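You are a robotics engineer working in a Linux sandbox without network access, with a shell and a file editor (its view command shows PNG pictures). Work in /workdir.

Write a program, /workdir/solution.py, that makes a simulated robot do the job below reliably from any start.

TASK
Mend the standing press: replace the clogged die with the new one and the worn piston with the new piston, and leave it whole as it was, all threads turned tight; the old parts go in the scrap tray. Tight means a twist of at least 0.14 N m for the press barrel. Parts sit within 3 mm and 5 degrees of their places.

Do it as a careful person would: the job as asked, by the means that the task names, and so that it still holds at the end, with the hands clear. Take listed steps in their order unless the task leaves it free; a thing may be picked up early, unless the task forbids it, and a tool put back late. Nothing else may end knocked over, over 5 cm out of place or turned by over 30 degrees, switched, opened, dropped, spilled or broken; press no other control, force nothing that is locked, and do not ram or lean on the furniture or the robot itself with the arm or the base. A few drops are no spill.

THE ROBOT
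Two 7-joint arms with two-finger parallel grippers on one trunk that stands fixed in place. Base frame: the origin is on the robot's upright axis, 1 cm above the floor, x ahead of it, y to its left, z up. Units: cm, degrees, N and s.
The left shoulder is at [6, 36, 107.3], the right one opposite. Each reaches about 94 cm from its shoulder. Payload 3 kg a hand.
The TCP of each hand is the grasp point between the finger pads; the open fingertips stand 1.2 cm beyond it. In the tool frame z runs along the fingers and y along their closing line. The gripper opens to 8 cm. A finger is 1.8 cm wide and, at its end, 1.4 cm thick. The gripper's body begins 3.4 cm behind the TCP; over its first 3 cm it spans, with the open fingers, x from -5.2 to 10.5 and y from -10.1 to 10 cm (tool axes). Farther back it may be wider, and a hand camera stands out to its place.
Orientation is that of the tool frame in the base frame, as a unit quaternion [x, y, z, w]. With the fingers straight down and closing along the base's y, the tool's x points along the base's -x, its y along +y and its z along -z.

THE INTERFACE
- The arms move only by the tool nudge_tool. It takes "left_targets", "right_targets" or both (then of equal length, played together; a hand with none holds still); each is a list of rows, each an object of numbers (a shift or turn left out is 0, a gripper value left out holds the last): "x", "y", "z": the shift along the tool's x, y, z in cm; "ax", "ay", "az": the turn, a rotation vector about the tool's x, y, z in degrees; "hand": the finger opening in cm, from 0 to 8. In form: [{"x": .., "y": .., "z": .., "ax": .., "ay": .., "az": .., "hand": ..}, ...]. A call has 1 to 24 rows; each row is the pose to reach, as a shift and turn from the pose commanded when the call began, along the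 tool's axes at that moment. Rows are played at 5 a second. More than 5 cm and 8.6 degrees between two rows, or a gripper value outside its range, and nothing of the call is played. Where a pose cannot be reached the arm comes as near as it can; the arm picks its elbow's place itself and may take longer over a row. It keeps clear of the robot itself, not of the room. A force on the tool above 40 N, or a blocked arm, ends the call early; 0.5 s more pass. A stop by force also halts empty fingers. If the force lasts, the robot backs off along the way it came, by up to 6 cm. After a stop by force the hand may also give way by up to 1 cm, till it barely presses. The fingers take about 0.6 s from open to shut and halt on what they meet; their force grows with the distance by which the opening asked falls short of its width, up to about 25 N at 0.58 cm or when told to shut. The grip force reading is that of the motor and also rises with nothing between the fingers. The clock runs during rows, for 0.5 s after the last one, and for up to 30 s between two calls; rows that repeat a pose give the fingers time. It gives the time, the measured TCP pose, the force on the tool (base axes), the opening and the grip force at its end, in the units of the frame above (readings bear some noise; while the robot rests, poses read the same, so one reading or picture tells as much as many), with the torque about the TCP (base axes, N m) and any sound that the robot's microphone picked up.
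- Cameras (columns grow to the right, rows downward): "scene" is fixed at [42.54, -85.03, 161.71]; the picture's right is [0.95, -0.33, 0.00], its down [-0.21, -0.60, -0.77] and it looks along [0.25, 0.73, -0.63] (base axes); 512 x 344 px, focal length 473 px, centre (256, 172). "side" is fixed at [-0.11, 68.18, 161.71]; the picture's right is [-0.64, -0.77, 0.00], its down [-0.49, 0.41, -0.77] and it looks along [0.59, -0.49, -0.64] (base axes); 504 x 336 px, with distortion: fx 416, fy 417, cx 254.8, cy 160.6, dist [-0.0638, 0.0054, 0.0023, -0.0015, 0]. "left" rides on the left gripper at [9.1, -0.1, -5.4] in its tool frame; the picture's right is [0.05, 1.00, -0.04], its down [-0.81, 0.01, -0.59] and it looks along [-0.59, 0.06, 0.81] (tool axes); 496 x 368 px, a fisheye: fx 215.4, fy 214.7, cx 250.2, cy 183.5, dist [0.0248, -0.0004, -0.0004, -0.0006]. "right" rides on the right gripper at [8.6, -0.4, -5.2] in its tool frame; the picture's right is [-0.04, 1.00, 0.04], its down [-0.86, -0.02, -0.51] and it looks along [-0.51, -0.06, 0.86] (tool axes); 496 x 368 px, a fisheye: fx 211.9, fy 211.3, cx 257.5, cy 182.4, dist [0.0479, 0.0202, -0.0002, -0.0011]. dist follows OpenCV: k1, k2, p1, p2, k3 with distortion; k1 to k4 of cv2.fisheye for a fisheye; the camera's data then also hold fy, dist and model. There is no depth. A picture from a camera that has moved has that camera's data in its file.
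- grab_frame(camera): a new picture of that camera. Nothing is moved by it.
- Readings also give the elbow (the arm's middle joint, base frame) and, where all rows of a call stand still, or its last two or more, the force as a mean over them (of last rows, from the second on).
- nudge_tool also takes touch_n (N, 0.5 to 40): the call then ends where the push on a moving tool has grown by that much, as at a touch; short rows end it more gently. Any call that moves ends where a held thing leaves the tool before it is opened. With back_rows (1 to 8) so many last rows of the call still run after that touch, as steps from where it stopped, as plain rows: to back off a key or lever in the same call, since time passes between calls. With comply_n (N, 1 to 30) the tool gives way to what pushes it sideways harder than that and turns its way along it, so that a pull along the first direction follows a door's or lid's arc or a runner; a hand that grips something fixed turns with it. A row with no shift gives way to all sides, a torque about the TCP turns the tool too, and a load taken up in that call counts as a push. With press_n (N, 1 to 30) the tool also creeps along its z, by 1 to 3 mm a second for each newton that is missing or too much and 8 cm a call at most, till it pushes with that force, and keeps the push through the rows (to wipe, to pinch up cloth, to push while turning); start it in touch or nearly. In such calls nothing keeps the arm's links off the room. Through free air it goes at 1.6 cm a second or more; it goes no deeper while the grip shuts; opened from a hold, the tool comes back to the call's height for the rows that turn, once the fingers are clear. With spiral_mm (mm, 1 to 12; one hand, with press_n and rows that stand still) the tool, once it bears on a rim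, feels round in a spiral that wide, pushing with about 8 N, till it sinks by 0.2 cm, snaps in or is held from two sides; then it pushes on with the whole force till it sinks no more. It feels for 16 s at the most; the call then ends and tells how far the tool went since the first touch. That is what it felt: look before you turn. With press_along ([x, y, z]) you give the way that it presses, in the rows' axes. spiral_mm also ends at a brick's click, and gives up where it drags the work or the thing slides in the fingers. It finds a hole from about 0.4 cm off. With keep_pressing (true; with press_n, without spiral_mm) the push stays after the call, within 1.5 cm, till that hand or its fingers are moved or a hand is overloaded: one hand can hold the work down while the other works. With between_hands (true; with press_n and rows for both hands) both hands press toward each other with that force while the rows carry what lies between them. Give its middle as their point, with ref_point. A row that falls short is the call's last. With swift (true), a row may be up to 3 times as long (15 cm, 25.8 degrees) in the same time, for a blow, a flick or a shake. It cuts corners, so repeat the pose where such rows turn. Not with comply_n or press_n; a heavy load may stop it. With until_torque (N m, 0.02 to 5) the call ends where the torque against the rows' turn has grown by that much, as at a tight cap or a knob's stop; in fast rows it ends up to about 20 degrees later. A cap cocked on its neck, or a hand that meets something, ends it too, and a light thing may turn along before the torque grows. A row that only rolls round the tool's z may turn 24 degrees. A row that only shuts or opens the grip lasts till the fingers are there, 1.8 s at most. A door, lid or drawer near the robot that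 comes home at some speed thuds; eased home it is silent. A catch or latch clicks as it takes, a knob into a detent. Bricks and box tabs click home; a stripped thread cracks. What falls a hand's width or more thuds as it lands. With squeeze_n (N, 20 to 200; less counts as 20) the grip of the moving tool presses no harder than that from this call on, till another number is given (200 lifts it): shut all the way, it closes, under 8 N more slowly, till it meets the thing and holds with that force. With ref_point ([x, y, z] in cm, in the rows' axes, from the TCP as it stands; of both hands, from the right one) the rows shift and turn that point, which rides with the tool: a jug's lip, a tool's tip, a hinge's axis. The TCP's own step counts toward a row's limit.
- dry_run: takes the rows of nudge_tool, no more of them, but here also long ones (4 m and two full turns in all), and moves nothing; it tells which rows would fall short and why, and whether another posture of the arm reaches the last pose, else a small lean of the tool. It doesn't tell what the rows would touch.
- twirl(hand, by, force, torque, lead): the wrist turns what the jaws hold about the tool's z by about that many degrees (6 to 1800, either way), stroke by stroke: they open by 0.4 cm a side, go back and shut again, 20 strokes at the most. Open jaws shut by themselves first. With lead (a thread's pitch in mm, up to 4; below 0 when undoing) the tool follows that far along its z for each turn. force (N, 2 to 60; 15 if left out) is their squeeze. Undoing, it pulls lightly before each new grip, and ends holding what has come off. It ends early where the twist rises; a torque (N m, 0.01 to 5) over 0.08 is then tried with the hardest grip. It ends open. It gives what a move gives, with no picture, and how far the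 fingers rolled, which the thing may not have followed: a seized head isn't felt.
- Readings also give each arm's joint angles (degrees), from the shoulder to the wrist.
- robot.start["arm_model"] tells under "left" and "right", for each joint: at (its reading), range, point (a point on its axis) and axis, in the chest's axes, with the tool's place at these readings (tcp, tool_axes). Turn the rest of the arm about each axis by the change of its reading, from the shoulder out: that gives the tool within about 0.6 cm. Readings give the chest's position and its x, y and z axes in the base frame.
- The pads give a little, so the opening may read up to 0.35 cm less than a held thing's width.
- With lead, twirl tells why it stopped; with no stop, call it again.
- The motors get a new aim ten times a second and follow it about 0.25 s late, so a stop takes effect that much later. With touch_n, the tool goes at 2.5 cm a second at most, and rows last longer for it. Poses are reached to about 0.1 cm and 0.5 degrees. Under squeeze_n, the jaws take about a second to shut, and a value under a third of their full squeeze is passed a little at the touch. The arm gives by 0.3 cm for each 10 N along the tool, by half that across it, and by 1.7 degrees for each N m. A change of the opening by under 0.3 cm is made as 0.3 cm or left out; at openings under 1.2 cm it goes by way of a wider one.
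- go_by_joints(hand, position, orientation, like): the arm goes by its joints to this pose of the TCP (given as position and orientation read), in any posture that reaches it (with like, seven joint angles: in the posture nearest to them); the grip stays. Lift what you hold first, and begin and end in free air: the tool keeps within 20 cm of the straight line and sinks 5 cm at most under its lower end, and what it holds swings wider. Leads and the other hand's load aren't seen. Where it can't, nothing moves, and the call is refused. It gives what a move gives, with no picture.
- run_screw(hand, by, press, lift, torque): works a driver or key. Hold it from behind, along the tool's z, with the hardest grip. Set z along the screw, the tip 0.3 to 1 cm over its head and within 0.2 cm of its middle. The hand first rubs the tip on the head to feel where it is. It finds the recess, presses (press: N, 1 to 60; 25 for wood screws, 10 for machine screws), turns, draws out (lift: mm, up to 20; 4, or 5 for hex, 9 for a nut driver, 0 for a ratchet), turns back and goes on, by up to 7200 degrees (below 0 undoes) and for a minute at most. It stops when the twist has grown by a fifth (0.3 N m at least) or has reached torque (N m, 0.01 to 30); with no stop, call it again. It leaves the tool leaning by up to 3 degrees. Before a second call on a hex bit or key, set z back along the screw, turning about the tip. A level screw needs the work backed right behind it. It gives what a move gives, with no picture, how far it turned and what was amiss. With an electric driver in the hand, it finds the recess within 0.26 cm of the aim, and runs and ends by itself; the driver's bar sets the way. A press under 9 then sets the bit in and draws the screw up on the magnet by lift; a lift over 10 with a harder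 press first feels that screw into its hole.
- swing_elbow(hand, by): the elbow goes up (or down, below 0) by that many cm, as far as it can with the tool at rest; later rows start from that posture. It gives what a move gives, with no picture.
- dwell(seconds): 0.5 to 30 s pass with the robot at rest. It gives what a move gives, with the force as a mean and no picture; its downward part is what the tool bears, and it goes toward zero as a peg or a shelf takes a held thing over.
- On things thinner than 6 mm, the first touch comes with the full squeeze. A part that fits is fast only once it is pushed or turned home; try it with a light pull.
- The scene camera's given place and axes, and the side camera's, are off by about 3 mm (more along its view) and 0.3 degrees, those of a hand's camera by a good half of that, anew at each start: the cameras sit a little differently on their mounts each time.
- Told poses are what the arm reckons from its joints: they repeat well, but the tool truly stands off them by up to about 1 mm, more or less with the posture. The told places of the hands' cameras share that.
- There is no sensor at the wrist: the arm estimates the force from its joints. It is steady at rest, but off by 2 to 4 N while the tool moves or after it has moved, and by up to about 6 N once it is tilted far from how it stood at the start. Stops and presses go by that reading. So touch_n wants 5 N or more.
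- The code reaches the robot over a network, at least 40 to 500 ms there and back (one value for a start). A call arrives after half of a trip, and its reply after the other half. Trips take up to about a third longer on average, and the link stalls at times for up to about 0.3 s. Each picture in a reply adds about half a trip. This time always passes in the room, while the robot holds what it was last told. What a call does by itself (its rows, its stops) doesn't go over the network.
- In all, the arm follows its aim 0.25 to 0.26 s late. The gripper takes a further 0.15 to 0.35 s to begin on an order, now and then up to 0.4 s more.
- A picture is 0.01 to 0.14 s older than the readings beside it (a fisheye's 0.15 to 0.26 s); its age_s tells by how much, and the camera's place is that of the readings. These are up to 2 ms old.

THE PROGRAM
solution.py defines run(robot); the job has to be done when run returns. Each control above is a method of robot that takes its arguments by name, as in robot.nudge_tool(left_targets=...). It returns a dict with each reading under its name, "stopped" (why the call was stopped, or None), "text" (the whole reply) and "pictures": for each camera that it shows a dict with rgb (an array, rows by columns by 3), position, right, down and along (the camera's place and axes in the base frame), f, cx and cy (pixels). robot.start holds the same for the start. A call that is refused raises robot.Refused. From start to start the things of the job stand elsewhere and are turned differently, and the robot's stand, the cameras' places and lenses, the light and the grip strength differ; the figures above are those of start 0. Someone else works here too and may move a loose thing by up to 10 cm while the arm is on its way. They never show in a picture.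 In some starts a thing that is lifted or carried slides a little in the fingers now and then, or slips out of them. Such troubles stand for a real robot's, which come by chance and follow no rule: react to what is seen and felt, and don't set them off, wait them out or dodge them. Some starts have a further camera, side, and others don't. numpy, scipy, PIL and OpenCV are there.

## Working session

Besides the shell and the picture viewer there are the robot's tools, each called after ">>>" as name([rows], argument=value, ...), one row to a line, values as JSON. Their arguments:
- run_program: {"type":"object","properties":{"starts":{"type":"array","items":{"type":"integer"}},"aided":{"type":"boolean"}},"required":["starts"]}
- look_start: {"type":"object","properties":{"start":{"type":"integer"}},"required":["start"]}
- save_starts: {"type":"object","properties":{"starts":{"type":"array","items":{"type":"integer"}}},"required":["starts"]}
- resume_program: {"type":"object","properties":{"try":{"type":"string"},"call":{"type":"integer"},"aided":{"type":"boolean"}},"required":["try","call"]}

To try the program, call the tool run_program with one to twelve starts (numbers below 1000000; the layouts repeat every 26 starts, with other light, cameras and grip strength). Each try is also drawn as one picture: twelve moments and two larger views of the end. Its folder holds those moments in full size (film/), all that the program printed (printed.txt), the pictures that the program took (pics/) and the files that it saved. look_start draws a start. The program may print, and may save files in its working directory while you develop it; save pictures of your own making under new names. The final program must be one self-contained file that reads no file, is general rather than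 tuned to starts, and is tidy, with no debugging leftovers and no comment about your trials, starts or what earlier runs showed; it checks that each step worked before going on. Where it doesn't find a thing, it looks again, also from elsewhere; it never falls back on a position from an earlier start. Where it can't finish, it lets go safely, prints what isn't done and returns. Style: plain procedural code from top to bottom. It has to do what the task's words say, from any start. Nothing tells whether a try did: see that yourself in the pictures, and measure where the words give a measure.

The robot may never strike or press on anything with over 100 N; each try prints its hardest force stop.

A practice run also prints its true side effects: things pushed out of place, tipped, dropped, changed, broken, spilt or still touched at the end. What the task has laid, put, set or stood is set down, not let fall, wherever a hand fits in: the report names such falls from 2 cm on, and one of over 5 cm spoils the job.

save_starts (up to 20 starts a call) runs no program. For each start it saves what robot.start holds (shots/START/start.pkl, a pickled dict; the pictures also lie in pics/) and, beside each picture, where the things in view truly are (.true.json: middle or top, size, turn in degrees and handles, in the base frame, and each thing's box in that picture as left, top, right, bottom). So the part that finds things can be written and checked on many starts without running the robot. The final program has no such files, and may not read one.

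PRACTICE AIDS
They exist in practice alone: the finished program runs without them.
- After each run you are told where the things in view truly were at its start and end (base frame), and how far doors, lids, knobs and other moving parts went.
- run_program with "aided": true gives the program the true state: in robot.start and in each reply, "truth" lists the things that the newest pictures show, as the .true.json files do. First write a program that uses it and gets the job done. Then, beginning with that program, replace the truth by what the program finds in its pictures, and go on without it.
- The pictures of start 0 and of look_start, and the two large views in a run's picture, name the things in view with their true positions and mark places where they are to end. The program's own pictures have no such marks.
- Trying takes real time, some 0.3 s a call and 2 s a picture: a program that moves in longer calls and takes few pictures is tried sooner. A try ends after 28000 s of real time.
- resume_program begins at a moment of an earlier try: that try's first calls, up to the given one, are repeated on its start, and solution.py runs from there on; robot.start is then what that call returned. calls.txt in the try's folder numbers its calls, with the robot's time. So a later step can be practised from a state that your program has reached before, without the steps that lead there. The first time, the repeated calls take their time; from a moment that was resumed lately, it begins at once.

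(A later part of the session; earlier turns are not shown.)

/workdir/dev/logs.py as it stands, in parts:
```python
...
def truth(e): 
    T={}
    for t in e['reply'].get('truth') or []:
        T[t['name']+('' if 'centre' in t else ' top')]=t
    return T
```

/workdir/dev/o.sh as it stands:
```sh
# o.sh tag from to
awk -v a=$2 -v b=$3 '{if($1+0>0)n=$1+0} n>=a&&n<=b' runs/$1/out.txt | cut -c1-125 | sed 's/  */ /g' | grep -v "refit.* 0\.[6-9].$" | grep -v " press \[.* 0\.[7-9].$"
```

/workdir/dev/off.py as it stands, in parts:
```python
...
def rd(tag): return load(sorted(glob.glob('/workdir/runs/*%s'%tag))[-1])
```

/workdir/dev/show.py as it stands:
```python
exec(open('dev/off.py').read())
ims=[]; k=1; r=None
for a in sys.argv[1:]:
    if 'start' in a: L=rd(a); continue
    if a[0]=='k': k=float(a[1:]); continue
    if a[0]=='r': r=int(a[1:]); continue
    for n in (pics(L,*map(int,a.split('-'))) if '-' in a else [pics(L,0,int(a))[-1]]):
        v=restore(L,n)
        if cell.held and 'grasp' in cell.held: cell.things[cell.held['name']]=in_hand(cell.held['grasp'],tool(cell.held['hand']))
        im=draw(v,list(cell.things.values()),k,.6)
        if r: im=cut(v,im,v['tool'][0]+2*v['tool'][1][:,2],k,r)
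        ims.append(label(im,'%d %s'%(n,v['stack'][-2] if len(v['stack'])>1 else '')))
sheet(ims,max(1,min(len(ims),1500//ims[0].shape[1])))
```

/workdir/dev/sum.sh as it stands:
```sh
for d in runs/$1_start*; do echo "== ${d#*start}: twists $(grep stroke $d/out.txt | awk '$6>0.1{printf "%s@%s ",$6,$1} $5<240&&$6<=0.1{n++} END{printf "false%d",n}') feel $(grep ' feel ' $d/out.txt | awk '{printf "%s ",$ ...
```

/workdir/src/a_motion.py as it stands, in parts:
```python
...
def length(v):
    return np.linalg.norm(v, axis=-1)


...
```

>>> run_program(starts=[42,123,29,52,59,68,55,63], aided=true)

```text
start 42: the program ran to its end; ended at 897 s after 569 calls; force stops 0; side effects: hp piston old was dropped, not set down; worn piston was let fall 14 cm into its place; picture: runs/022_start42/film.png
truly, at the start (base frame, cm): press stand middle [63.6, 5.3, 81.0], turned -85.0 degrees; new die middle [70.6, 19.9, 75.3], turned -163.0 degrees; new piston middle [73.5, 29.6, 78.1], turned 119.0 degrees; press bar middle [63.6, 5.3, 87.2], turned -85.0 degrees; press barrel middle [63.6, 5.3, 81.3], turned -85.0 degrees; worn piston middle [63.6, 5.3, 83.1], turned -85.0 degrees; scrap tray top [77.5, -19.6, 73.9], turned -109.0 degrees; scrap tray middle [77.5, -19.6, 74.8], turned -109.0 degrees; square tray middle [72.8, -41.9, 74.8], turned -87.0 degrees; spares block middle [73.3, 26.2, 74.8], turned -93.0 degrees
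truly, at the end (base frame, cm): press stand middle [63.9, 5.1, 81.0], turned -93.0 degrees; new die middle [64.0, 5.1, 79.0], turned 87.0 degrees; new piston middle [63.9, 5.0, 83.1], turned 96.0 degrees; press bar middle [63.9, 5.0, 87.2], turned -93.0 degrees; press barrel middle [63.9, 5.1, 81.3], turned -36.0 degrees; clogged die middle [74.5, -18.1, 74.5], turned -144.0 degrees; worn piston middle [78.5, -17.5, 75.2], turned 176.0 degrees; scrap tray top [77.5, -19.5, 73.9], turned -109.0 degrees; folded red t-shirt middle [70.8, 49.0, 76.6], turned -86.0 degrees; folded white t-shirt middle [70.5, 49.4, 74.5], turned -88.0 degrees; square tray middle [72.8, -41.9, 74.8], turned -87.0 degrees
The press is mended. | 570 calls 928 s

start 123: the program ran to its end; ended at 475 s after 252 calls; force stops 0; side effects: hp piston old was dropped, not set down; worn piston was let fall 9 cm into its place; picture: runs/022_start123/film.png
truly, at the start (base frame, cm): press stand middle [68.0, 7.2, 82.9], turned -116.0 degrees; new die middle [78.1, 22.9, 76.7], turned 176.0 degrees; new piston middle [84.4, 23.5, 79.7], turned 94.0 degrees; press bar middle [68.0, 7.2, 89.6], turned -116.0 degrees; press barrel middle [68.0, 7.2, 83.2], turned -116.0 degrees; worn piston middle [68.0, 7.2, 85.2], turned -116.0 degrees; scrap tray top [72.0, -19.6, 75.1], turned -95.0 degrees; scrap tray middle [72.0, -19.6, 76.0], turned -95.0 degrees; square tray middle [61.7, -40.4, 76.0], turned -103.0 degrees; metal ring mould middle [81.1, -34.1, 75.8], turned 167.0 degrees; metal ring mould middle [78.6, -0.7, 75.8], turned -112.0 degrees; ring post middle [91.2, -36.6, 81.2], turned -111.0 degrees
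truly, at the end (base frame, cm): press stand middle [68.0, 7.1, 82.9], turned -116.0 degrees; new die middle [78.1, 22.9, 76.7], turned 176.0 degrees; new piston middle [84.4, 23.5, 79.7], turned 94.0 degrees; press bar middle [66.0, 23.9, 75.4], turned -106.0 degrees; press barrel middle [68.0, 7.1, 83.2], turned -116.0 degrees; worn piston middle [66.9, -16.4, 77.8], turned -135.0 degrees; scrap tray top [72.0, -19.6, 75.1], turned -95.0 degrees; square tray middle [61.7, -40.4, 76.0], turned -103.0 degrees
Stopped, as the worn piston is nowhere to be seen. Not done: scrap worn piston, unscrew ba | 253 calls 377 s

start 29: the program ran to its end; ended at 744 s after 439 calls; force stops 0; side effects: hp piston on the floor; picture: runs/022_start29/film.png
truly, at the start (base frame, cm): press stand middle [61.8, 12.0, 82.0], turned -89.0 degrees; new die middle [76.3, 37.9, 76.6], turned -23.0 degrees; new piston middle [69.0, 33.1, 78.1], turned 79.0 degrees; press bar middle [61.8, 12.0, 87.9], turned -89.0 degrees; press barrel middle [61.8, 12.0, 82.3], turned 129.0 degrees; worn piston middle [61.8, 12.0, 84.0], turned -89.0 degrees; scrap tray top [73.9, -9.1, 75.2], turned -89.0 degrees; scrap tray middle [73.9, -9.1, 76.2], turned -89.0 degrees; metal ring mould middle [76.2, 8.6, 75.9], turned -93.0 degrees; square tray middle [74.3, -35.5, 76.1], turned -84.0 degrees
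truly, at the end (base frame, cm): press stand middle [61.9, 11.9, 82.0], turned -89.0 degrees; new die middle [76.3, 37.9, 76.6], turned -23.0 degrees; new piston middle [35.8, 40.9, 2.1], turned -151.0 degrees; press bar middle [79.8, 15.9, 75.5], turned -38.0 degrees; press barrel middle [69.3, 29.3, 78.0], turned 46.0 degrees; clogged die middle [61.9, 11.9, 80.1], turned -89.0 degrees; worn piston middle [71.4, -11.9, 78.5], turned -110.0 degrees; scrap tray top [73.9, -9.1, 75.2], turned -89.0 degrees; folded red t-shirt middle [65.9, 56.1, 77.9], turned -82.0 degrees; folded white t-shirt middle [65.6, 56.5, 75.9], turned -85.0 degrees; spares block middle [73.3, 37.1, 76.1], turned -70.0 degrees; square tray middle [74.3, -35.5, 76.1], turned -84.0 degrees
Stopped, as the new piston is nowhere to be seen. Not done: put_aside barrel, scrap clogge | 440 calls 742 s

start 52: the program ran to its end; ended at 1529 s after 774 calls; force stops 0; side effects: none; picture: runs/022_start52/film.png
truly, at the start (base frame, cm): press stand middle [66.0, 9.6, 80.5], turned -87.0 degrees; new die middle [80.2, 30.3, 74.9], turned -109.0 degrees; new piston middle [67.2, 27.4, 76.4], turned -162.0 degrees; press bar middle [66.0, 9.6, 86.7], turned -87.0 degrees; press barrel middle [66.0, 9.6, 80.8], turned -87.0 degrees; worn piston middle [66.0, 9.6, 82.7], turned -87.0 degrees; scrap tray top [71.0, -13.9, 73.5], turned -90.0 degrees; folded red t-shirt middle [68.3, 54.2, 76.2], turned -84.0 degrees; spares block middle [76.3, 31.9, 74.4], turned -88.0 degrees; folded white t-shirt middle [68.0, 54.5, 74.1], turned -87.0 degrees; scrap tray middle [71.0, -13.9, 74.6], turned -90.0 degrees; square tray middle [73.0, -36.6, 74.4], turned -85.0 degrees
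truly, at the end (base frame, cm): press stand middle [66.2, 9.9, 80.5], turned -88.0 degrees; new die middle [66.2, 9.8, 78.6], turned -48.0 degrees; new piston middle [66.2, 9.9, 82.7], turned 110.0 degrees; press bar middle [66.2, 9.9, 86.7], turned -88.0 degrees; press barrel middle [66.2, 9.9, 80.8], turned -85.0 degrees; clogged die middle [71.5, -15.5, 74.2], turned 135.0 degrees; worn piston middle [67.7, -11.1, 76.9], turned -106.0 degrees; scrap tray top [71.0, -13.9, 73.5], turned -90.0 degrees; folded red t-shirt middle [68.3, 54.2, 76.2], turned -84.0 degrees; folded white t-shirt middle [68.0, 54.5, 74.1], turned -87.0 degrees; square tray middle [73.0, -36.6, 74.4], turned -85.0 degrees
The press is mended. | 775 calls 1453 s

start 59: the program ran to its end; ended at 1703 s after 871 calls; force stops 0; side effects: none; picture: runs/022_start59/film.png
truly, at the start (base frame, cm): press stand middle [64.0, 0.5, 81.2], turned -96.0 degrees; new die middle [72.9, 17.8, 74.4], turned 34.0 degrees; new piston middle [71.1, 26.4, 77.1], turned 135.0 degrees; press bar middle [64.0, 0.5, 87.3], turned -96.0 degrees; press barrel middle [64.0, 0.5, 81.5], turned -96.0 degrees; worn piston middle [64.0, 0.5, 83.3], turned -96.0 degrees; scrap tray top [68.5, -22.6, 74.2], turned -96.0 degrees; scrap tray middle [68.5, -22.6, 75.3], turned -96.0 degrees; metal ring mould middle [77.2, -1.8, 74.8], turned -101.0 degrees; square tray middle [68.1, -44.0, 75.1], turned -92.0 degrees
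truly, at the end (base frame, cm): press stand middle [64.0, 0.7, 81.2], turned -96.0 degrees; new die middle [64.0, 0.7, 79.2], turned 97.0 degrees; new piston middle [64.0, 0.7, 83.3], turned 108.0 degrees; press bar middle [64.0, 0.6, 87.5], turned -96.0 degrees; press barrel middle [64.0, 0.7, 81.4], turned -145.0 degrees; clogged die middle [71.4, -22.6, 74.9], turned -132.0 degrees; worn piston middle [65.8, -21.2, 77.6], turned -110.0 degrees; scrap tray top [68.5, -22.6, 74.2], turned -96.0 degrees; square tray middle [68.1, -44.0, 75.1], turned -92.0 degrees; folded red t-shirt middle [74.4, 46.7, 76.9], turned -91.0 degrees; folded white t-shirt middle [74.1, 47.1, 74.8], turned -94.0 degrees
Stopped, as the bar is nowhere to be seen. Not done: install bar, inspect bar, scrap worn  | 872 calls 1687 s

start 68: the program ran to its end; ended at 1211 s after 676 calls; force stops 0; side effects: none; picture: runs/022_start68/film.png
truly, at the start (base frame, cm): press stand middle [63.6, 5.3, 81.0], turned -85.0 degrees; new die middle [70.6, 19.9, 75.3], turned -163.0 degrees; new piston middle [73.5, 29.6, 78.1], turned 119.0 degrees; press bar middle [63.6, 5.3, 87.2], turned -85.0 degrees; press barrel middle [63.6, 5.3, 81.3], turned -85.0 degrees; worn piston middle [63.6, 5.3, 83.1], turned -85.0 degrees; scrap tray top [77.5, -19.6, 73.9], turned -109.0 degrees; spares block middle [73.3, 26.2, 74.8], turned -93.0 degrees; scrap tray middle [77.5, -19.6, 74.8], turned -109.0 degrees; square tray middle [72.8, -41.9, 74.8], turned -87.0 degrees; metal ring mould middle [78.1, 0.9, 74.6], turned -96.0 degrees; folded red t-shirt middle [70.8, 49.0, 76.6], turned -86.0 degrees
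truly, at the end (base frame, cm): press stand middle [63.8, 5.1, 81.0], turned -86.0 degrees; new die middle [63.8, 5.1, 79.0], turned 91.0 degrees; new piston middle [63.8, 5.1, 83.1], turned 103.0 degrees; press bar middle [63.8, 5.1, 87.2], turned -85.0 degrees; press barrel middle [63.8, 5.1, 81.3], turned 14.0 degrees; clogged die middle [80.3, -18.9, 74.5], turned -100.0 degrees; worn piston middle [74.0, -19.4, 77.3], turned -110.0 degrees; scrap tray top [77.5, -19.6, 73.9], turned -109.0 degrees; folded red t-shirt middle [70.8, 49.0, 76.6], turned -86.0 degrees; folded white t-shirt middle [70.5, 49.4, 74.5], turned -88.0 degrees; square tray middle [72.8, -41.9, 74.8], turned -87.0 degrees
The press is mended. | 677 calls 1229 s

start 55: the program ran to its end; ended at 1150 s after 690 calls; force stops 0; side effects: none; picture: runs/022_start55/film.png
truly, at the start (base frame, cm): press stand middle [61.8, 12.0, 82.0], turned -89.0 degrees; new die middle [76.3, 37.9, 76.6], turned -23.0 degrees; new piston middle [69.0, 33.1, 78.1], turned 79.0 degrees; press bar middle [61.8, 12.0, 87.9], turned -89.0 degrees; press barrel middle [61.8, 12.0, 82.3], turned 129.0 degrees; worn piston middle [61.8, 12.0, 84.0], turned -89.0 degrees; scrap tray top [73.9, -9.1, 75.2], turned -89.0 degrees; scrap tray middle [73.9, -9.1, 76.2], turned -89.0 degrees; metal ring mould middle [76.2, 8.6, 75.9], turned -93.0 degrees; square tray middle [74.3, -35.5, 76.1], turned -84.0 degrees; spares block middle [73.3, 37.1, 76.1], turned -70.0 degrees
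truly, at the end (base frame, cm): press stand middle [62.1, 12.1, 82.0], turned -93.0 degrees; new die middle [62.1, 12.1, 80.1], turned -47.0 degrees; new piston middle [62.1, 12.1, 84.0], turned 50.0 degrees; press bar middle [62.0, 12.1, 87.9], turned -93.0 degrees; press barrel middle [62.1, 12.1, 82.2], turned 7.0 degrees; clogged die middle [73.3, -6.2, 75.9], turned -49.0 degrees; worn piston middle [70.8, -12.0, 78.5], turned -105.0 degrees; scrap tray top [73.9, -9.1, 75.2], turned -89.0 degrees; folded red t-shirt middle [65.9, 56.1, 77.9], turned -82.0 degrees; folded white t-shirt middle [65.6, 56.5, 75.9], turned -85.0 degrees; spares block middle [73.3, 37.1, 76.1], turned -70.0 degrees; square tray middle [74.3, -35.5, 76.1], turned -84.0 degrees
The press is mended. | 691 calls 1140 s

start 63: the program ran to its end; ended at 11496 s after 7030 calls; force stops 0; side effects: none; picture: runs/022_start63/film.png
truly, at the start (base frame, cm): press stand middle [71.3, 9.1, 81.4], turned -83.0 degrees; new die middle [78.9, 29.8, 75.2], turned 17.0 degrees; new piston middle [70.5, 36.8, 78.2], turned 48.0 degrees; press bar middle [71.3, 9.1, 88.1], turned -83.0 degrees; press barrel middle [71.3, 9.1, 81.7], turned -83.0 degrees; worn piston middle [71.3, 9.1, 83.7], turned -83.0 degrees; scrap tray top [88.2, -7.0, 73.6], turned -78.0 degrees; spares block middle [74.4, 34.9, 74.7], turned -80.0 degrees; folded red t-shirt middle [69.4, 56.4, 76.3], turned -80.0 degrees
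truly, at the end (base frame, cm): press stand middle [72.0, 9.6, 81.4], turned -81.0 degrees; new die middle [72.0, 9.6, 79.2], turned 63.0 degrees; new piston middle [69.4, 41.5, 74.6], turned -10.0 degrees; press bar middle [61.9, 28.1, 73.9], turned -102.0 degrees; press barrel middle [72.0, 9.6, 81.6], turned 158.0 degrees; clogged die middle [84.8, -7.0, 74.3], turned 61.0 degrees; worn piston middle [88.7, -9.9, 77.3], turned -110.0 degrees; scrap tray top [88.2, -6.9, 73.6], turned -78.0 degrees; folded red t-shirt middle [69.4, 56.8, 76.3], turned -81.0 degrees; folded white t-shirt middle [69.1, 56.8, 74.2], turned -83.0 degrees
Stopped, as too many tries. Not done: install new piston, install bar, inspect bar, scrap  | 7031 calls 9532 s
```

```bash
cd /workdir; sh dev/sum.sh 022
```

```text
== 123: twists false0 feel -0.06  pecks 0 bumps 
   117 DROPPED worn piston to (array([-20.41,  -8.93,   2.95]), 64)
   117 scrap worn piston: the right hand stopped on its way (dropped)
   250 Stopped, as the worn piston is nowhere to be seen. Not done: scrap worn piston, unscrew barrel, put_aside
== 29: twists false0 feel 0.05  pecks 0 bumps 
   246 DROPPED barrel to (array([ 16.88, -15.7 ,   2.09]), 98)
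   246 put_aside barrel: the left hand stopped on its way (dropped)
   284 DROPPED barrel to (array([18.54, -8.49,  3.5 ]), 0)
   284 put_aside barrel: the left hand stopped on its way (dropped)
   317 put_aside barrel: not seen in place: new piston
   438 Stopped, as the new piston is nowhere to be seen. Not done: put_aside barrel, scrap clogged die, install 
== 42: twists 0.14@457 0.19@468 0.56@479 false1 feel -0.03 -0.01 -0.03 0.01 -0.01  pecks 3 2 3 3 bumps 
   116 DROPPED worn piston to (array([-24.55, -13.1 ,   1.75]), 87)
   116 scrap worn piston: the right hand stopped on its way (dropped)
== 52: twists 0.23@600 false7 feel 0.10 -0.01 0.00 -0.00 -0.01  pecks 0 7 2 3 0 3 bumps 
   107 DROPPED worn piston draw_out (array([-0.13, -0.09,  9.91]), 0)
   107 scrap worn piston: dropped
   317 DROPPED clogged die draw_out (array([-0.05,  0.02,  5.68]), 0)
   317 scrap clogged die: dropped
   618 DROPPED new piston draw_out (array([18.05, -1.68,  3.42]), 0)
   618 install new piston: dropped
   692 DROPPED bar mate (array([-0.05,  0.05, 14.03]), 0)
   692 install bar: dropped
== 55: twists 0.28@561 false0 feel -0.23 0.00 -0.02 -0.01 0.00  pecks 4 0 2 0 3 3 bumps 
   109 DROPPED worn piston draw_out (array([0.01, 0.  , 9.96]), 0)
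   109 scrap worn piston: dropped
   307 DROPPED clogged die draw_out (array([ 0.02, -0.02,  5.74]), 0)
   307 scrap clogged die: dropped
   416 DROPPED barrel mate (array([ 0.  , -0.03,  8.55]), 0)
   416 tighten barrel: dropped
   586 DROPPED new piston mate (array([ 0.06, -0.02,  9.96]), 0)
   586 install new piston: dropped
== 59: twists 0.19@632 0.18@641 0.23@650 false0 feel 0.17 0.01 -0.04 -0.01  pecks 0 5 2 0 3 0 bumps 
   116 DROPPED worn piston draw_out (array([ 0.  , -0.07,  9.89]), 0)
   116 scrap worn piston: dropped
   283 DROPPED barrel draw_out (array([-0.14, -0.02,  8.43]), 0)
   283 unscrew barrel: dropped
   345 DROPPED clogged die draw_out (array([0.03, 0.05, 5.61]), 0)
   345 scrap clogged die: dropped
   414 DROPPED new die draw_out (array([18.83, -7.09,  0.61]), 0)
   414 install new die: dropped
   461 DROPPED new die mate (array([-0.06,  0.1 ,  5.61]), 0)
   461 install new die: dropped
   675 DROPPED new piston mate (array([-0.06,  0.09,  9.89]), 0)
   675 install new piston: dropped
== 63: twists 0.36@6187 false2 feel -0.09 0.46 0.47 0.46 0.48 0.14 0.14  pecks 0 0 24 24 11 24 17 0 24 24 24 7 24 4 24 12 24 24 0 24 0 24 24 24 24 24 24 24 24 8 24 24 24 24 24 24 2 24 24 4 3 4 0 bumps 
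   90 DROPPED bar draw_out (array([-0.06,  0.03, 14.15]), 0)
   90 put_aside bar: dropped
   310 DROPPED barrel draw_out (array([ 0.02, -0.07,  8.55]), 0)
   310 unscrew barrel: dropped
   415 DROPPED new die draw_out (array([18.71, -9.41,  1.9 ]), 0)
   415 install new die: dropped
   457 install new die: not seen in place: stand
   1299 install new die: the new die doesn't go in
   1685 install new die: lifting the new die was stopped ( the held thing left the tool; the commanded pose is no
   1936 install new die: the new die isn't felt in its seat
   2164 install new die: the new die isn't felt in its seat
   2448 install new die: the new die isn't felt in its seat
== 68: twists 0.18@518 0.20@531 0.29@543 false1 feel 0.11 0.03 -0.01 0.01 0.02  pecks 3 2 3 0 3 bumps 
   117 DROPPED worn piston draw_out (array([-0.01, -0.03,  9.94]), 0)
   117 scrap worn piston: dropped
   322 DROPPED clogged die draw_out (array([0.02, 0.02, 5.74]), 0)
   322 scrap clogged die: dropped
   598 DROPPED bar mate (array([-0.07, -0.07, 14.13]), 0)
   598 install bar: dropped
```

```bash
cd /workdir && sh dev/o.sh 022_start63 440 530 | head -50; awk '{if($1+0>0)n=$1+0} n>=455&&n<=458' runs/022_start63/out.txt | head -5; ls -la runs/022_start63/log.pkl; cat dev/logs.py; python dev/show.py 022_start63 k1.5 457 490-510
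```

```text
442 locate new die -> [78.84 29.85 75.12] t0 0.76
443 == install new die t837
443 == pick new die left lean0 c0.3 t837
451 grasp [ 0.02 -0. 1.05] p-0.0 w3.05 true [ 0.13 -0.04 0.97] 0
453 == mate new die t856
457 check_grasp -> 0.37
457 grasp [ 0.02 -0. 1.42] p-0.0 w3.05 true [ 0.14 -0.02 1.37] 0
457 press [0.23 0.22 0. ] 0.44
457 press [0.07 0.01 0. ] 0.21
457 press [0.15 0.22 0. ] 0.39
457 press [0.06 0.03 0. ] 0.18
457 press [-0.09 0.08 0. ] 0.27
457 press [0.02 0.14 0. ] 0.19
457 press [0.05 0.13 0. ] 0.22
457 press [0.02 0.08 0. ] 0.16
457 press [ 0.09 -0. 0. ] 0.17
457 press [0.09 0.11 0. ] 0.15
457 press [0.1 0.01 0. ] 0.21
457 press [0.03 0.12 0. ] 0.12
457 press [0.07 0.01 0. ] 0.21
457 press [0.1 0.11 0. ] 0.11
457 press [0.06 0.04 0. ] 0.21
install new die: not seen in place: stand
459 == seek stand t865
468 locate stand -> [71.87 9.39 73.17] t0 0.63
477 locate stand -> [71.74 10.27 73.14] t0 0.56
478 == install new die t912
478 == put_aside new die t912
478 == set_down t912
481 check_grasp -> 0.41
481 grasp [0.02 0. 1.83] p-0.0 w3.05 true [0.15 0.02 1.78] 0
484 check_grasp -> 0.00
484 grasp [0.02 0. 1.83] p-0.0 w3.05 true [0.16 0.02 1.79] 1
487 lower left -> 0.02
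493 == pick new die left lean0 c0.4 t947
501 grasp [-0.02 0. 1.08] p-0.0 w3.07 true [0.03 0.01 1.01] 0
503 == mate new die t963
507 check_grasp -> 0.41
507 grasp [-0.02 0. 1.49] p-0.0 w3.07 true [0.04 0.03 1.3 ] 0
507 press [-0.03 0.02 0. ] 0.57
507 press [ 0.04 -0.23 0. ] 0.28
507 press [ 0.05 -0.17 0. ] 0.30
507 press [-0.05 -0.05 0. ] 0.16
507 press [ 0.06 -0.2 0. ] 0.21
507 press [ 0.01 -0.21 0. ] 0.22
507 press [ 0.01 -0.07 0. ] 0.20
507 press [-0.02 -0.02 0. ] 0.16
507 press [-0.01 -0.17 0. ] 0.20
507 press [-0. -0.17 0. ] 0.15
507 press [ 0.04 -0.1 0. ] 0.18
457    check_grasp  -> 0.37
457    grasp [ 0.02 -0.    1.42] p-0.0 w3.05 true [ 0.14 -0.02  1.37] 0
457    press [0.23 0.22 0.  ] 0.44
457    press [0.07 0.01 0.  ] 0.21
457    press [0.15 0.22 0.  ] 0.39
-rw-r--r-- 1 agent agent 342633098 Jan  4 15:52 runs/022_start63/log.pkl
import pickle, glob, numpy as np, re
def load(d):
    out=[]
    with open(d+'/log.pkl','rb') as f:
        while True:
            try: out.append(pickle.load(f))
            except Exception: break
    return out
def surveys(): return sorted(glob.glob('/workdir/runs/01[23]_start*'),key=lambda d:int(d.split('start')[1]))
def truth(e): 
    T={}
    for t in e['reply'].get('truth') or []:
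        T[t['name']+('' if 'centre' in t else ' top')]=t
    return T
```

View /workdir/v/a.png

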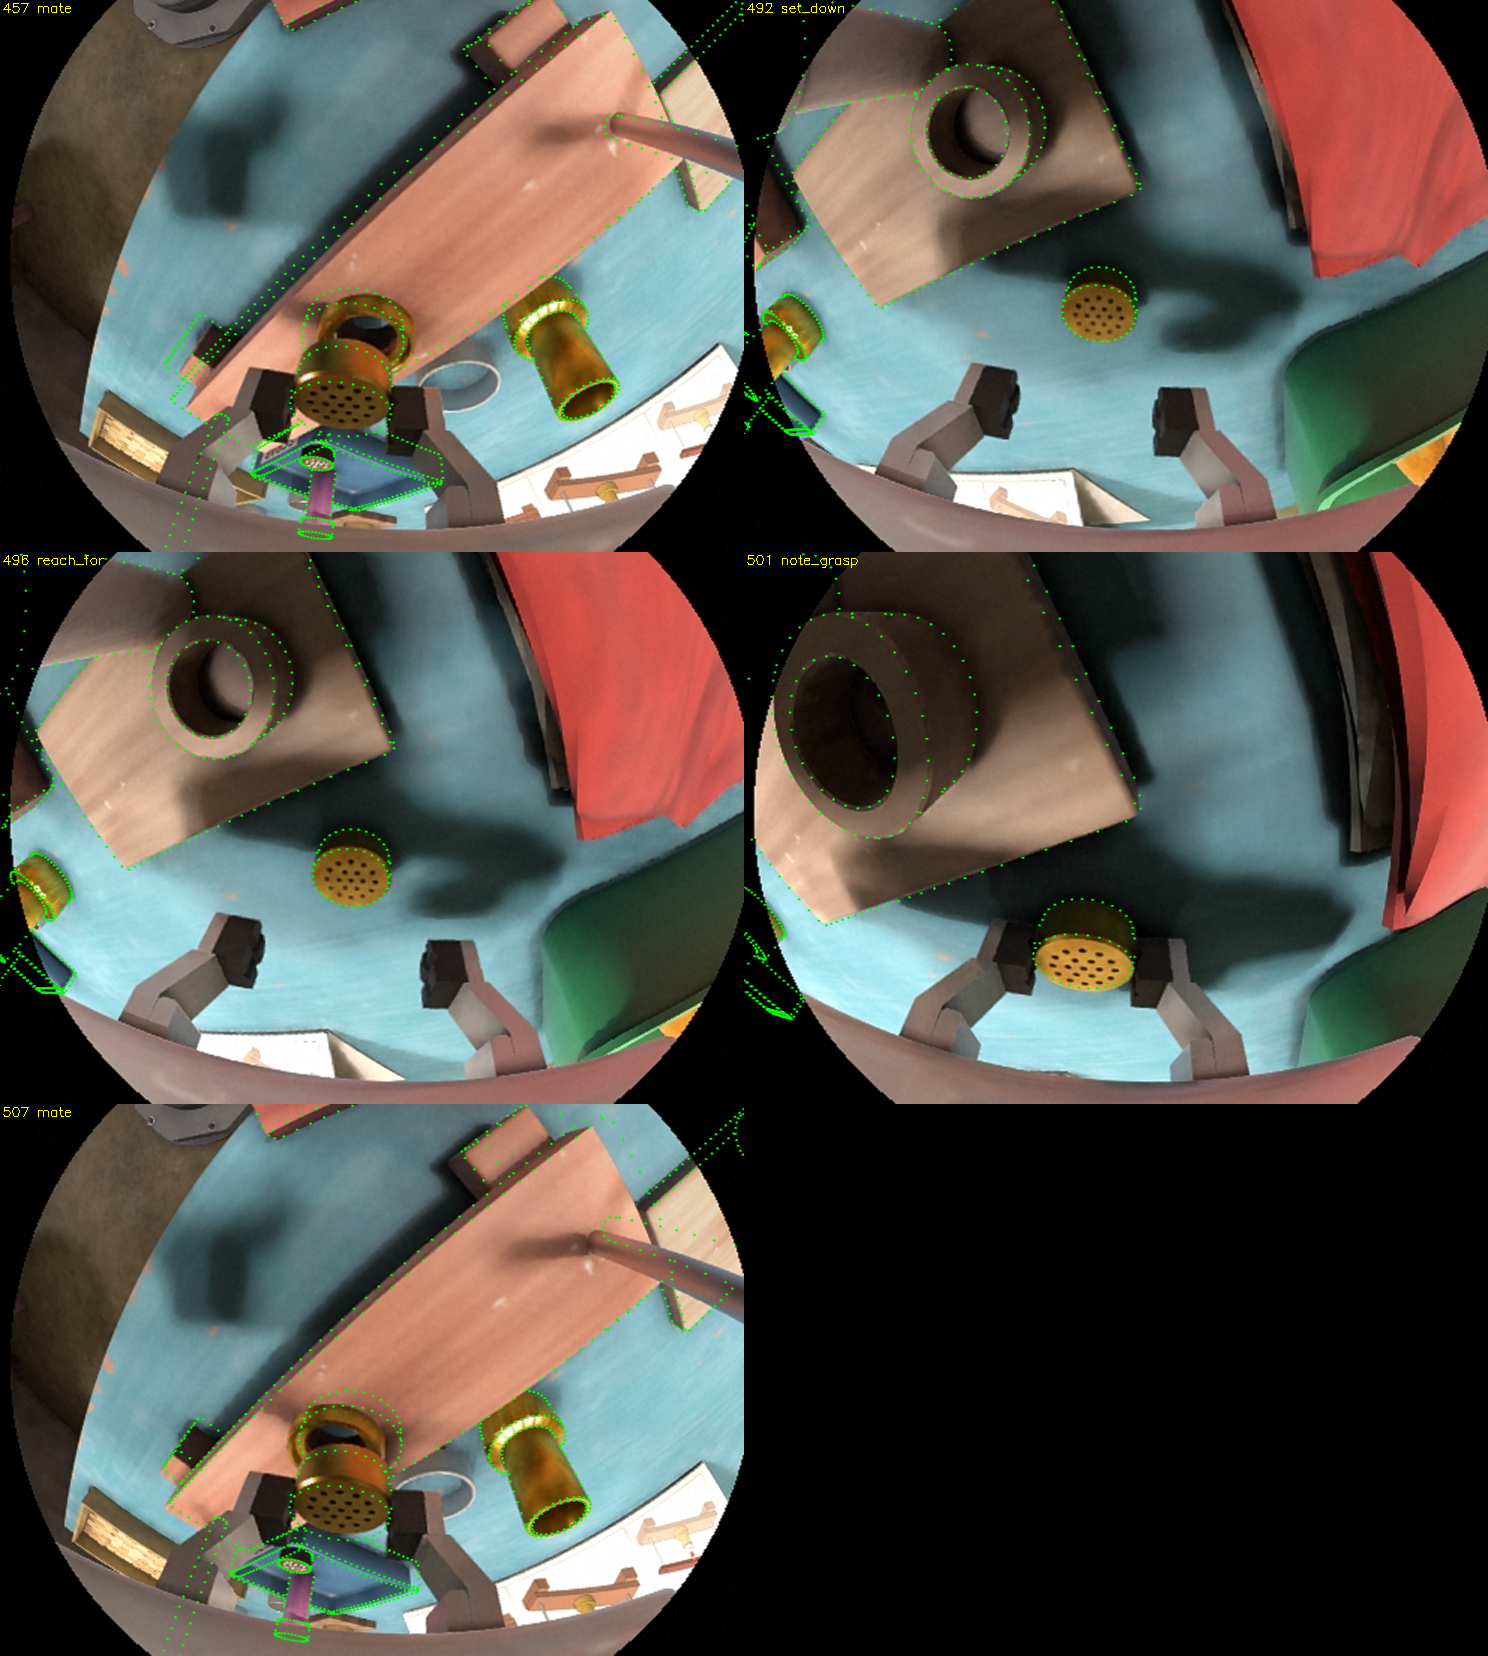

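```bash
cd /workdir && python - <<'EOF'
exec(open('dev/off.py').read())
L=rd('022_start63')
with open('/tmp/l63.pkl','wb') as f:
    for e in L[:700]: pickle.dump(e,f)
last=None
for e in L:
    t=truth(e).get('press stand')
    if t:
        p=np.r_[t['centre'][:2],t['yaw']/10]
        if last is None or length(p-last)>0.12: print(e['n'],p,e['stack'][-3:])
        last=p
EOF
sh dev/o.sh 022_start63 340 400 | head -30; sh dev/o.sh 022_start63 6187 7030 | grep -v "^[0-9]* \(press\|lower\|grasp\)" | head -60
```

```text
0 [71.3  9.1 -8.3] []
396 [71.5  9.  -8.2] ['move', 'move', 'play']
407 [71.8  9.4 -8.1] ['move', 'move', 'play']
6120 [72.   9.6 -8.1] ['tighten', 'stroke', 'roll']
6144 [71.9  9.6 -8. ] ['stroke', 'regrip_barrel', 'grip']
346 grasp [0.04 0. 3.89] p0.0 w3.19 true [ 0.11 -0.02 3.87] 0
348 == set_down t668
351 check_grasp -> 0.00
351 grasp [0.04 0. 3.89] p0.0 w3.19 true [ 0.06 -0.07 3.9 ] 0
354 lower left -> 0.02
360 == scrap clogged die t688
360 == pick clogged die right lean0 c1.9 t688
370 grasp [-0.01 0. 1.07] p-0.1 w3.07 true [-0.03 0.06 1.13] 0
372 == set_down t714
376 check_grasp -> 0.00
376 grasp [-0.01 0. 1.07] p-0.1 w3.07 true [-0.09 0.02 1.13] 24
379 lower right -> 0.00
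399 locate clogged die -> [84.76 -7. 74.39] t0 0.81
6187 stroke left -> 120 0.36
6194 feel left -> 0.14
6195 == install new piston t9800
6195 == pick new piston left lean0 c0.0 t9800
DROPPED new piston draw_out (array([25.76, -2.61, 4.89]), 0)
install new piston: dropped
6217 == seek new piston t9833
6231 locate new piston -> [70.55 36.82 78.12] t0 0.72
6244 locate new piston -> [70.52 36.81 78.12] t0 0.74
6245 == install new piston t9879
6245 == pick new piston left lean0 c0.0 t9879
6257 == mate new piston t9901
6257 STOP stopped in row 4 (left hand): the held thing left the tool; the commanded pose is now the measured one ['install'
install new piston: the left hand stopped on its way (stopped in row 4 (left hand): the held thing left the tool; the command
6260 == seek new piston t9906
6273 locate new piston -> [68.06 41.69 75.14] t95 0.76
6287 locate new piston -> [68.06 41.73 75.09] t95 0.72
6288 == install new piston t9962
6288 == put_aside new piston t9962
6288 == pick new piston left lean45 c15.7 t9962
install new piston: the hand met something on its way to the new piston
6295 == seek new piston t9974
6307 locate new piston -> [68.03 41.74 75.09] t94 0.71
6318 locate new piston -> [68.01 41.64 75.18] t95 0.70
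6319 == install new piston t10019
6319 == put_aside new piston t10019
6319 == pick new piston left lean45 c19.7 t10019
install new piston: the hand met something on its way to the new piston
6327 == seek new piston t10037
6339 locate new piston -> [68.05 41.72 75.11] t95 0.72
6350 locate new piston -> [68.03 41.71 75.14] t95 0.73
6351 == install new piston t10082
6351 == put_aside new piston t10082
6351 == pick new piston left lean5 c14.2 t10082
6351 == shove new piston t10082
install new piston: the new piston had to be pushed free
6360 == seek new piston t10112
6378 locate new piston -> [67.71 41.78 74.57] t86 0.73
6391 locate new piston -> [67.72 41.72 74.7 ] t88 0.69
6392 == install new piston t10176
6392 == put_aside new piston t10176
6392 == pick new piston left lean2 c13.5 t10176
6396 refit new piston [-0.06 -0.09 -0. ] t88.5 0.47
install new piston: the hand met something on its way to the new piston
6400 == seek new piston t10195
6414 locate new piston -> [67.72 41.76 74.61] t86 0.73
6427 locate new piston -> [67.71 41.76 74.57] t86 0.74
6428 == install new piston t10249
6428 == put_aside new piston t10249
6428 == pick new piston left lean6 c14.1 t10249
install new piston: the hand met something on its way to the new piston
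6435 == seek new piston t10262
6448 locate new piston -> [67.7 41.79 74.59] t86 0.74
6461 locate new piston -> [67.73 41.72 74.73] t89 0.69
6462 == install new piston t10310
6462 == put_aside new piston t10310
6462 == pick new piston left lean1 c17.4 t10310
6462 == shove new piston t10310
install new piston: the new piston had to be pushed free
6468 == seek new piston t10332
```

```bash
cd /workdir && cat dev/calls.py; python dev/calls.py 022_start63 386-410 "press stand"; python dev/show.py 022_start63 k1 384-410 6287 6292 6396 6427
```

```text
exec(open('dev/off.py').read())
L=rd(sys.argv[1]); a,b=map(int,sys.argv[2].split('-')); names=sys.argv[3:]
for e in L[a:b+1]:
    r=e['reply']; T=truth(e); kw=e['kw']; h='right' if 'right_targets' in kw else 'left'
    if names and names[0]=='press_n' and 'press_n' not in kw: continue
    s=' '.join('%s y%s t%s'%(T[n]['centre'],T[n]['yaw'],T[n]['tilt']) for n in names if n in T)
    if e['name']=='nudge_tool':
        rows=kw[h+'_targets']; print(e['n'],e['stack'][-2][:6],len(rows),'az%.0f'%rows[-1].get('az',0),r[h+'_position'],'q%.0f'%r[h+'_joint angles'][6],r[h+'_force'],r[h+'_moment'][2],'w',r[h+'_gripper_width'],(r['stopped'] or '')[4:16],s)
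    elif s: print(e['n'],'pic',s)
386 move 5 az34 [43.97, -43.95, 106.03] q-9 [0.9, -0.2, 0.9] 0.06 w 4.56  [71.4, 9.1, 81.4] y-83.0 t0
387 move 19 az30 [74.32, -1.32, 89.08] q4 [0.2, 1.3, 1.7] 0.12 w 7.99  [71.4, 9.1, 81.4] y-83.0 t0
388 pic [71.4, 9.1, 81.4] y-83.0 t0
389 pic [71.4, 9.1, 81.4] y-83.0 t0
390 move 2 az-0 [74.35, -1.24, 92.16] q4 [-0.8, 0.6, -0.1] -0.06 w 7.99  [71.4, 9.1, 81.4] y-83.0 t0
391 move 5 az30 [76.84, 6.58, 92.27] q-31 [0.4, -0.9, -0.7] 0.03 w 7.99  [71.4, 9.1, 81.4] y-83.0 t0
392 move 3 az-0 [76.81, 6.63, 86.23] q-30 [-0.8, -0.2, 2.1] 0.19 w 7.99  [71.4, 9.1, 81.4] y-83.0 t0
393 pic [71.4, 9.1, 81.4] y-83.0 t0
394 pic [71.4, 9.1, 81.4] y-83.0 t0
395 move 2 az0 [76.81, 6.7, 90.66] q-31 [0.6, 0.6, 0.7] 0.03 w 7.99  [71.4, 9.1, 81.4] y-83.0 t0
396 move 11 az-75 [69.35, -11.31, 90.72] q54 [-0.7, 0.0, 1.8] 0.13 w 7.99  [71.5, 9.0, 81.4] y-82.0 t0
397 move 1 az0 [69.27, -11.36, 89.27] q54 [-1.6, 0.1, 1.6] -0.08 w 7.99  [71.5, 9.0, 81.4] y-82.0 t0
398 pic [71.5, 9.0, 81.4] y-82.0 t0
399 pic [71.5, 9.0, 81.4] y-82.0 t0
400 move 1 az-0 [69.32, -11.32, 90.68] q54 [-1.6, 0.1, 0.6] 0.19 w 7.99  [71.5, 9.0, 81.4] y-82.0 t0
401 move 7 az45 [74.37, -1.05, 90.73] q3 [-1.0, -0.3, 1.6] 0.15 w 7.99  [71.5, 9.0, 81.4] y-82.0 t0
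402 move 1 az-0 [74.43, -0.96, 89.17] q4 [-0.5, 1.2, 1.5] -0.07 w 7.99  [71.5, 9.0, 81.4] y-82.0 t0
403 pic [71.5, 9.0, 81.4] y-82.0 t0
404 pic [71.5, 9.0, 81.4] y-82.0 t0
405 reach_ 2 az0 [74.39, -1.01, 89.12] q4 [-1.1, 0.4, 0.5] -0.14 w 5.4  [71.5, 9.1, 81.4] y-82.0 t0
406 move 1 az-0 [74.39, -0.99, 90.66] q4 [-0.7, 1.0, 0.0] 0.07 w 5.39  [71.5, 9.1, 81.4] y-82.0 t0
407 move 11 az-20 [78.91, 29.59, 90.73] q-1 [-0.6, 1.0, 0.5] 0.15 w 5.39  [71.8, 9.4, 81.4] y-81.0 t0
408 move 4 az-0 [78.92, 29.66, 80.28] q-0 [-1.4, -0.7, 0.2] 0.01 w 5.39  [71.8, 9.4, 81.4] y-81.0 t0
409 pic [71.8, 9.4, 81.4] y-81.0 t0
410 pic [71.8, 9.4, 81.4] y-81.0 t0
```

View /workdir/v/a.png

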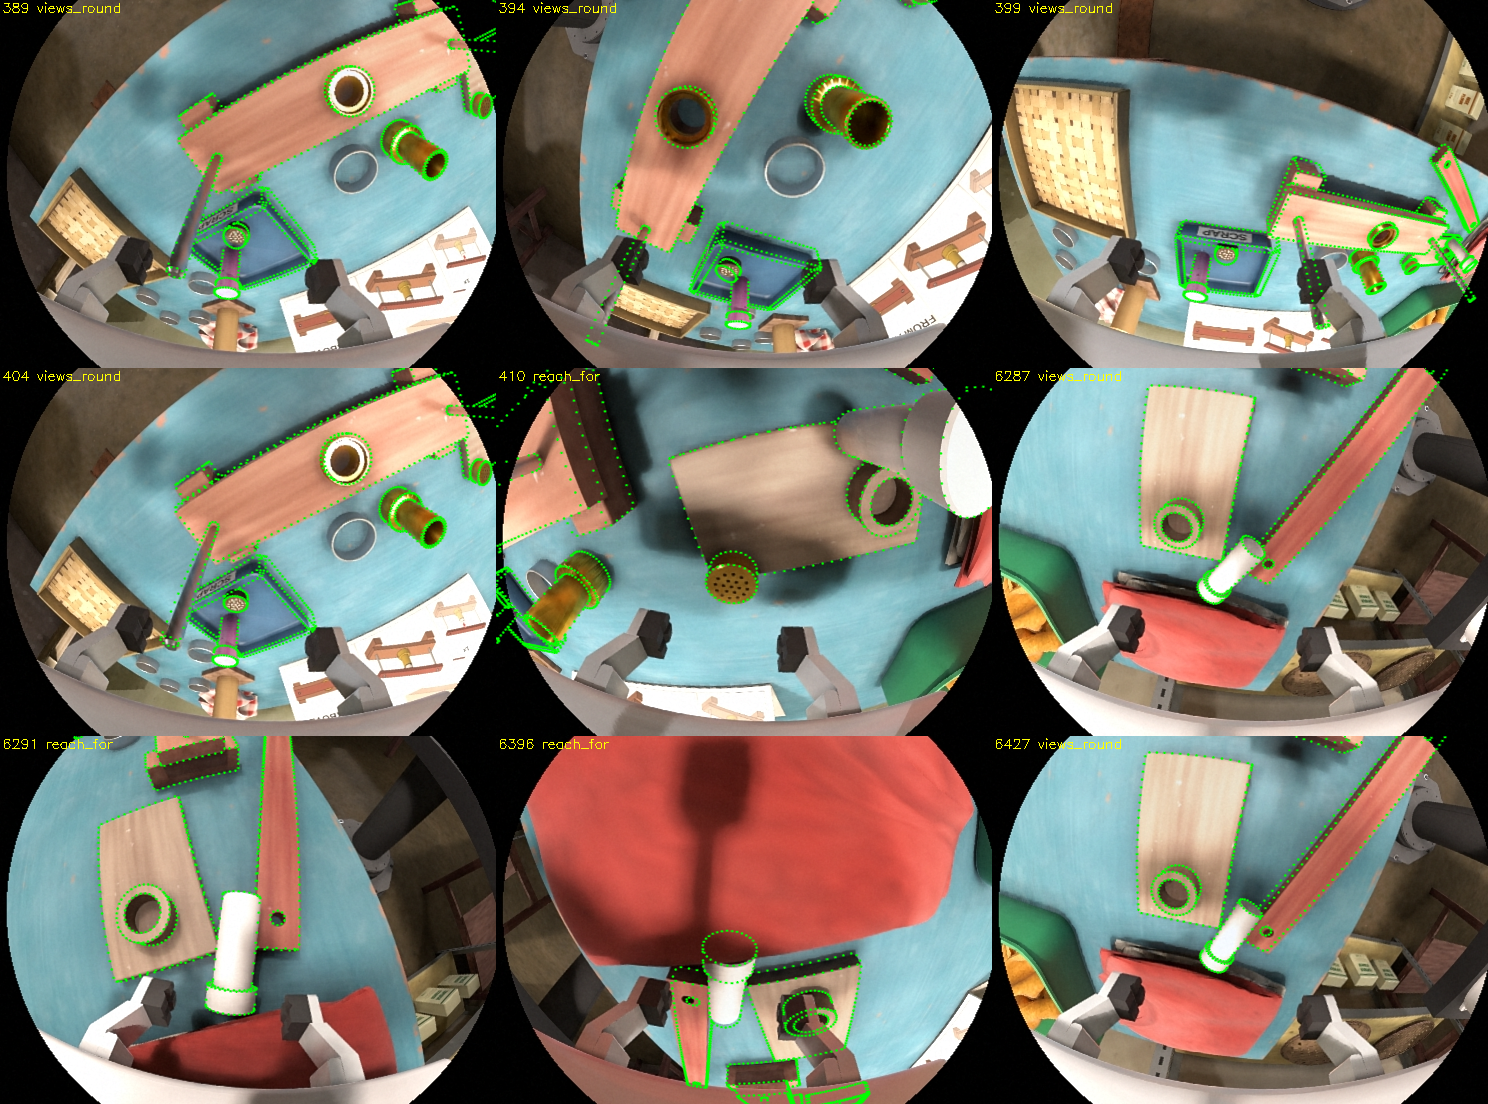

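```bash
cd /workdir && sh dev/o.sh 022_start123 117 260 | head -14; sh dev/o.sh 022_start59 740 880 | head -30;  python dev/show.py 022_start123 k1 127-152 022_start59 770-800
```

```text
117 == set_down t228
DROPPED worn piston to (array([-20.41, -8.93, 2.95]), 64)
scrap worn piston: the right hand stopped on its way (dropped)
127 == seek worn piston t243
137 locate worn piston -> [ 66.9 -16.52 77.87] t89 0.48
148 locate worn piston -> [ 66.84 -16.37 77.84] t87 0.45
161 locate worn piston -> [61.44 11.97 78.38] t173 0.23
175 locate worn piston -> [ 66.95 -16.45 77.57] t82 0.46
186 locate worn piston -> [ 66.68 -16.45 78.23] t89 0.37
198 locate worn piston -> [ 67.74 -15.71 78.51] t89 0.53
209 locate worn piston -> [ 67. -16.65 78.08] t82 0.42
225 locate worn piston -> [95.75 43.73 77.08] t95 0.10
239 locate worn piston -> [ 67.06 -16.65 78.55] t85 0.55
250 locate worn piston -> [ 66.86 -16.46 77.97] t93 0.46
742 grasp [-2.96 0. 0.73] p0.3 w2.83 true [-2.87 -0.04 0.82] 0
744 == mate bar t1269
747 check_grasp -> 0.00
747 grasp [-2.96 0. 0.73] p0.3 w2.83 true [-3.03 -0.04 0.8 ] 0
DROPPED bar mate (array([-0.17, 0.08, 14.28]), 7)
install bar: dropped
756 == seek bar t1288
768 locate bar -> [64.09 0.27 88.15] t3 0.39
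777 locate bar -> [63.95 0.65 88.47] t2 0.35
788 locate bar -> [64.08 0.74 87.51] t8 0.79
797 locate bar -> [64.1 0.61 88.2 ] t3 0.45
810 locate bar -> [64.09 0.68 88.02] t5 0.35
822 locate bar -> [64.09 0.71 87.57] t7 0.81
831 locate bar -> [64.07 0.61 88.5 ] t1 0.34
844 locate bar -> [63.74 0.8 88.4 ] t6 0.54
853 locate bar -> [64.13 0.68 87.64] t5 0.40
869 locate bar -> [63.91 0.58 87.58] t1 0.34
Stopped, as the bar is nowhere to be seen. Not done: install bar, inspect bar, scrap worn piston, scrap clogged die
```

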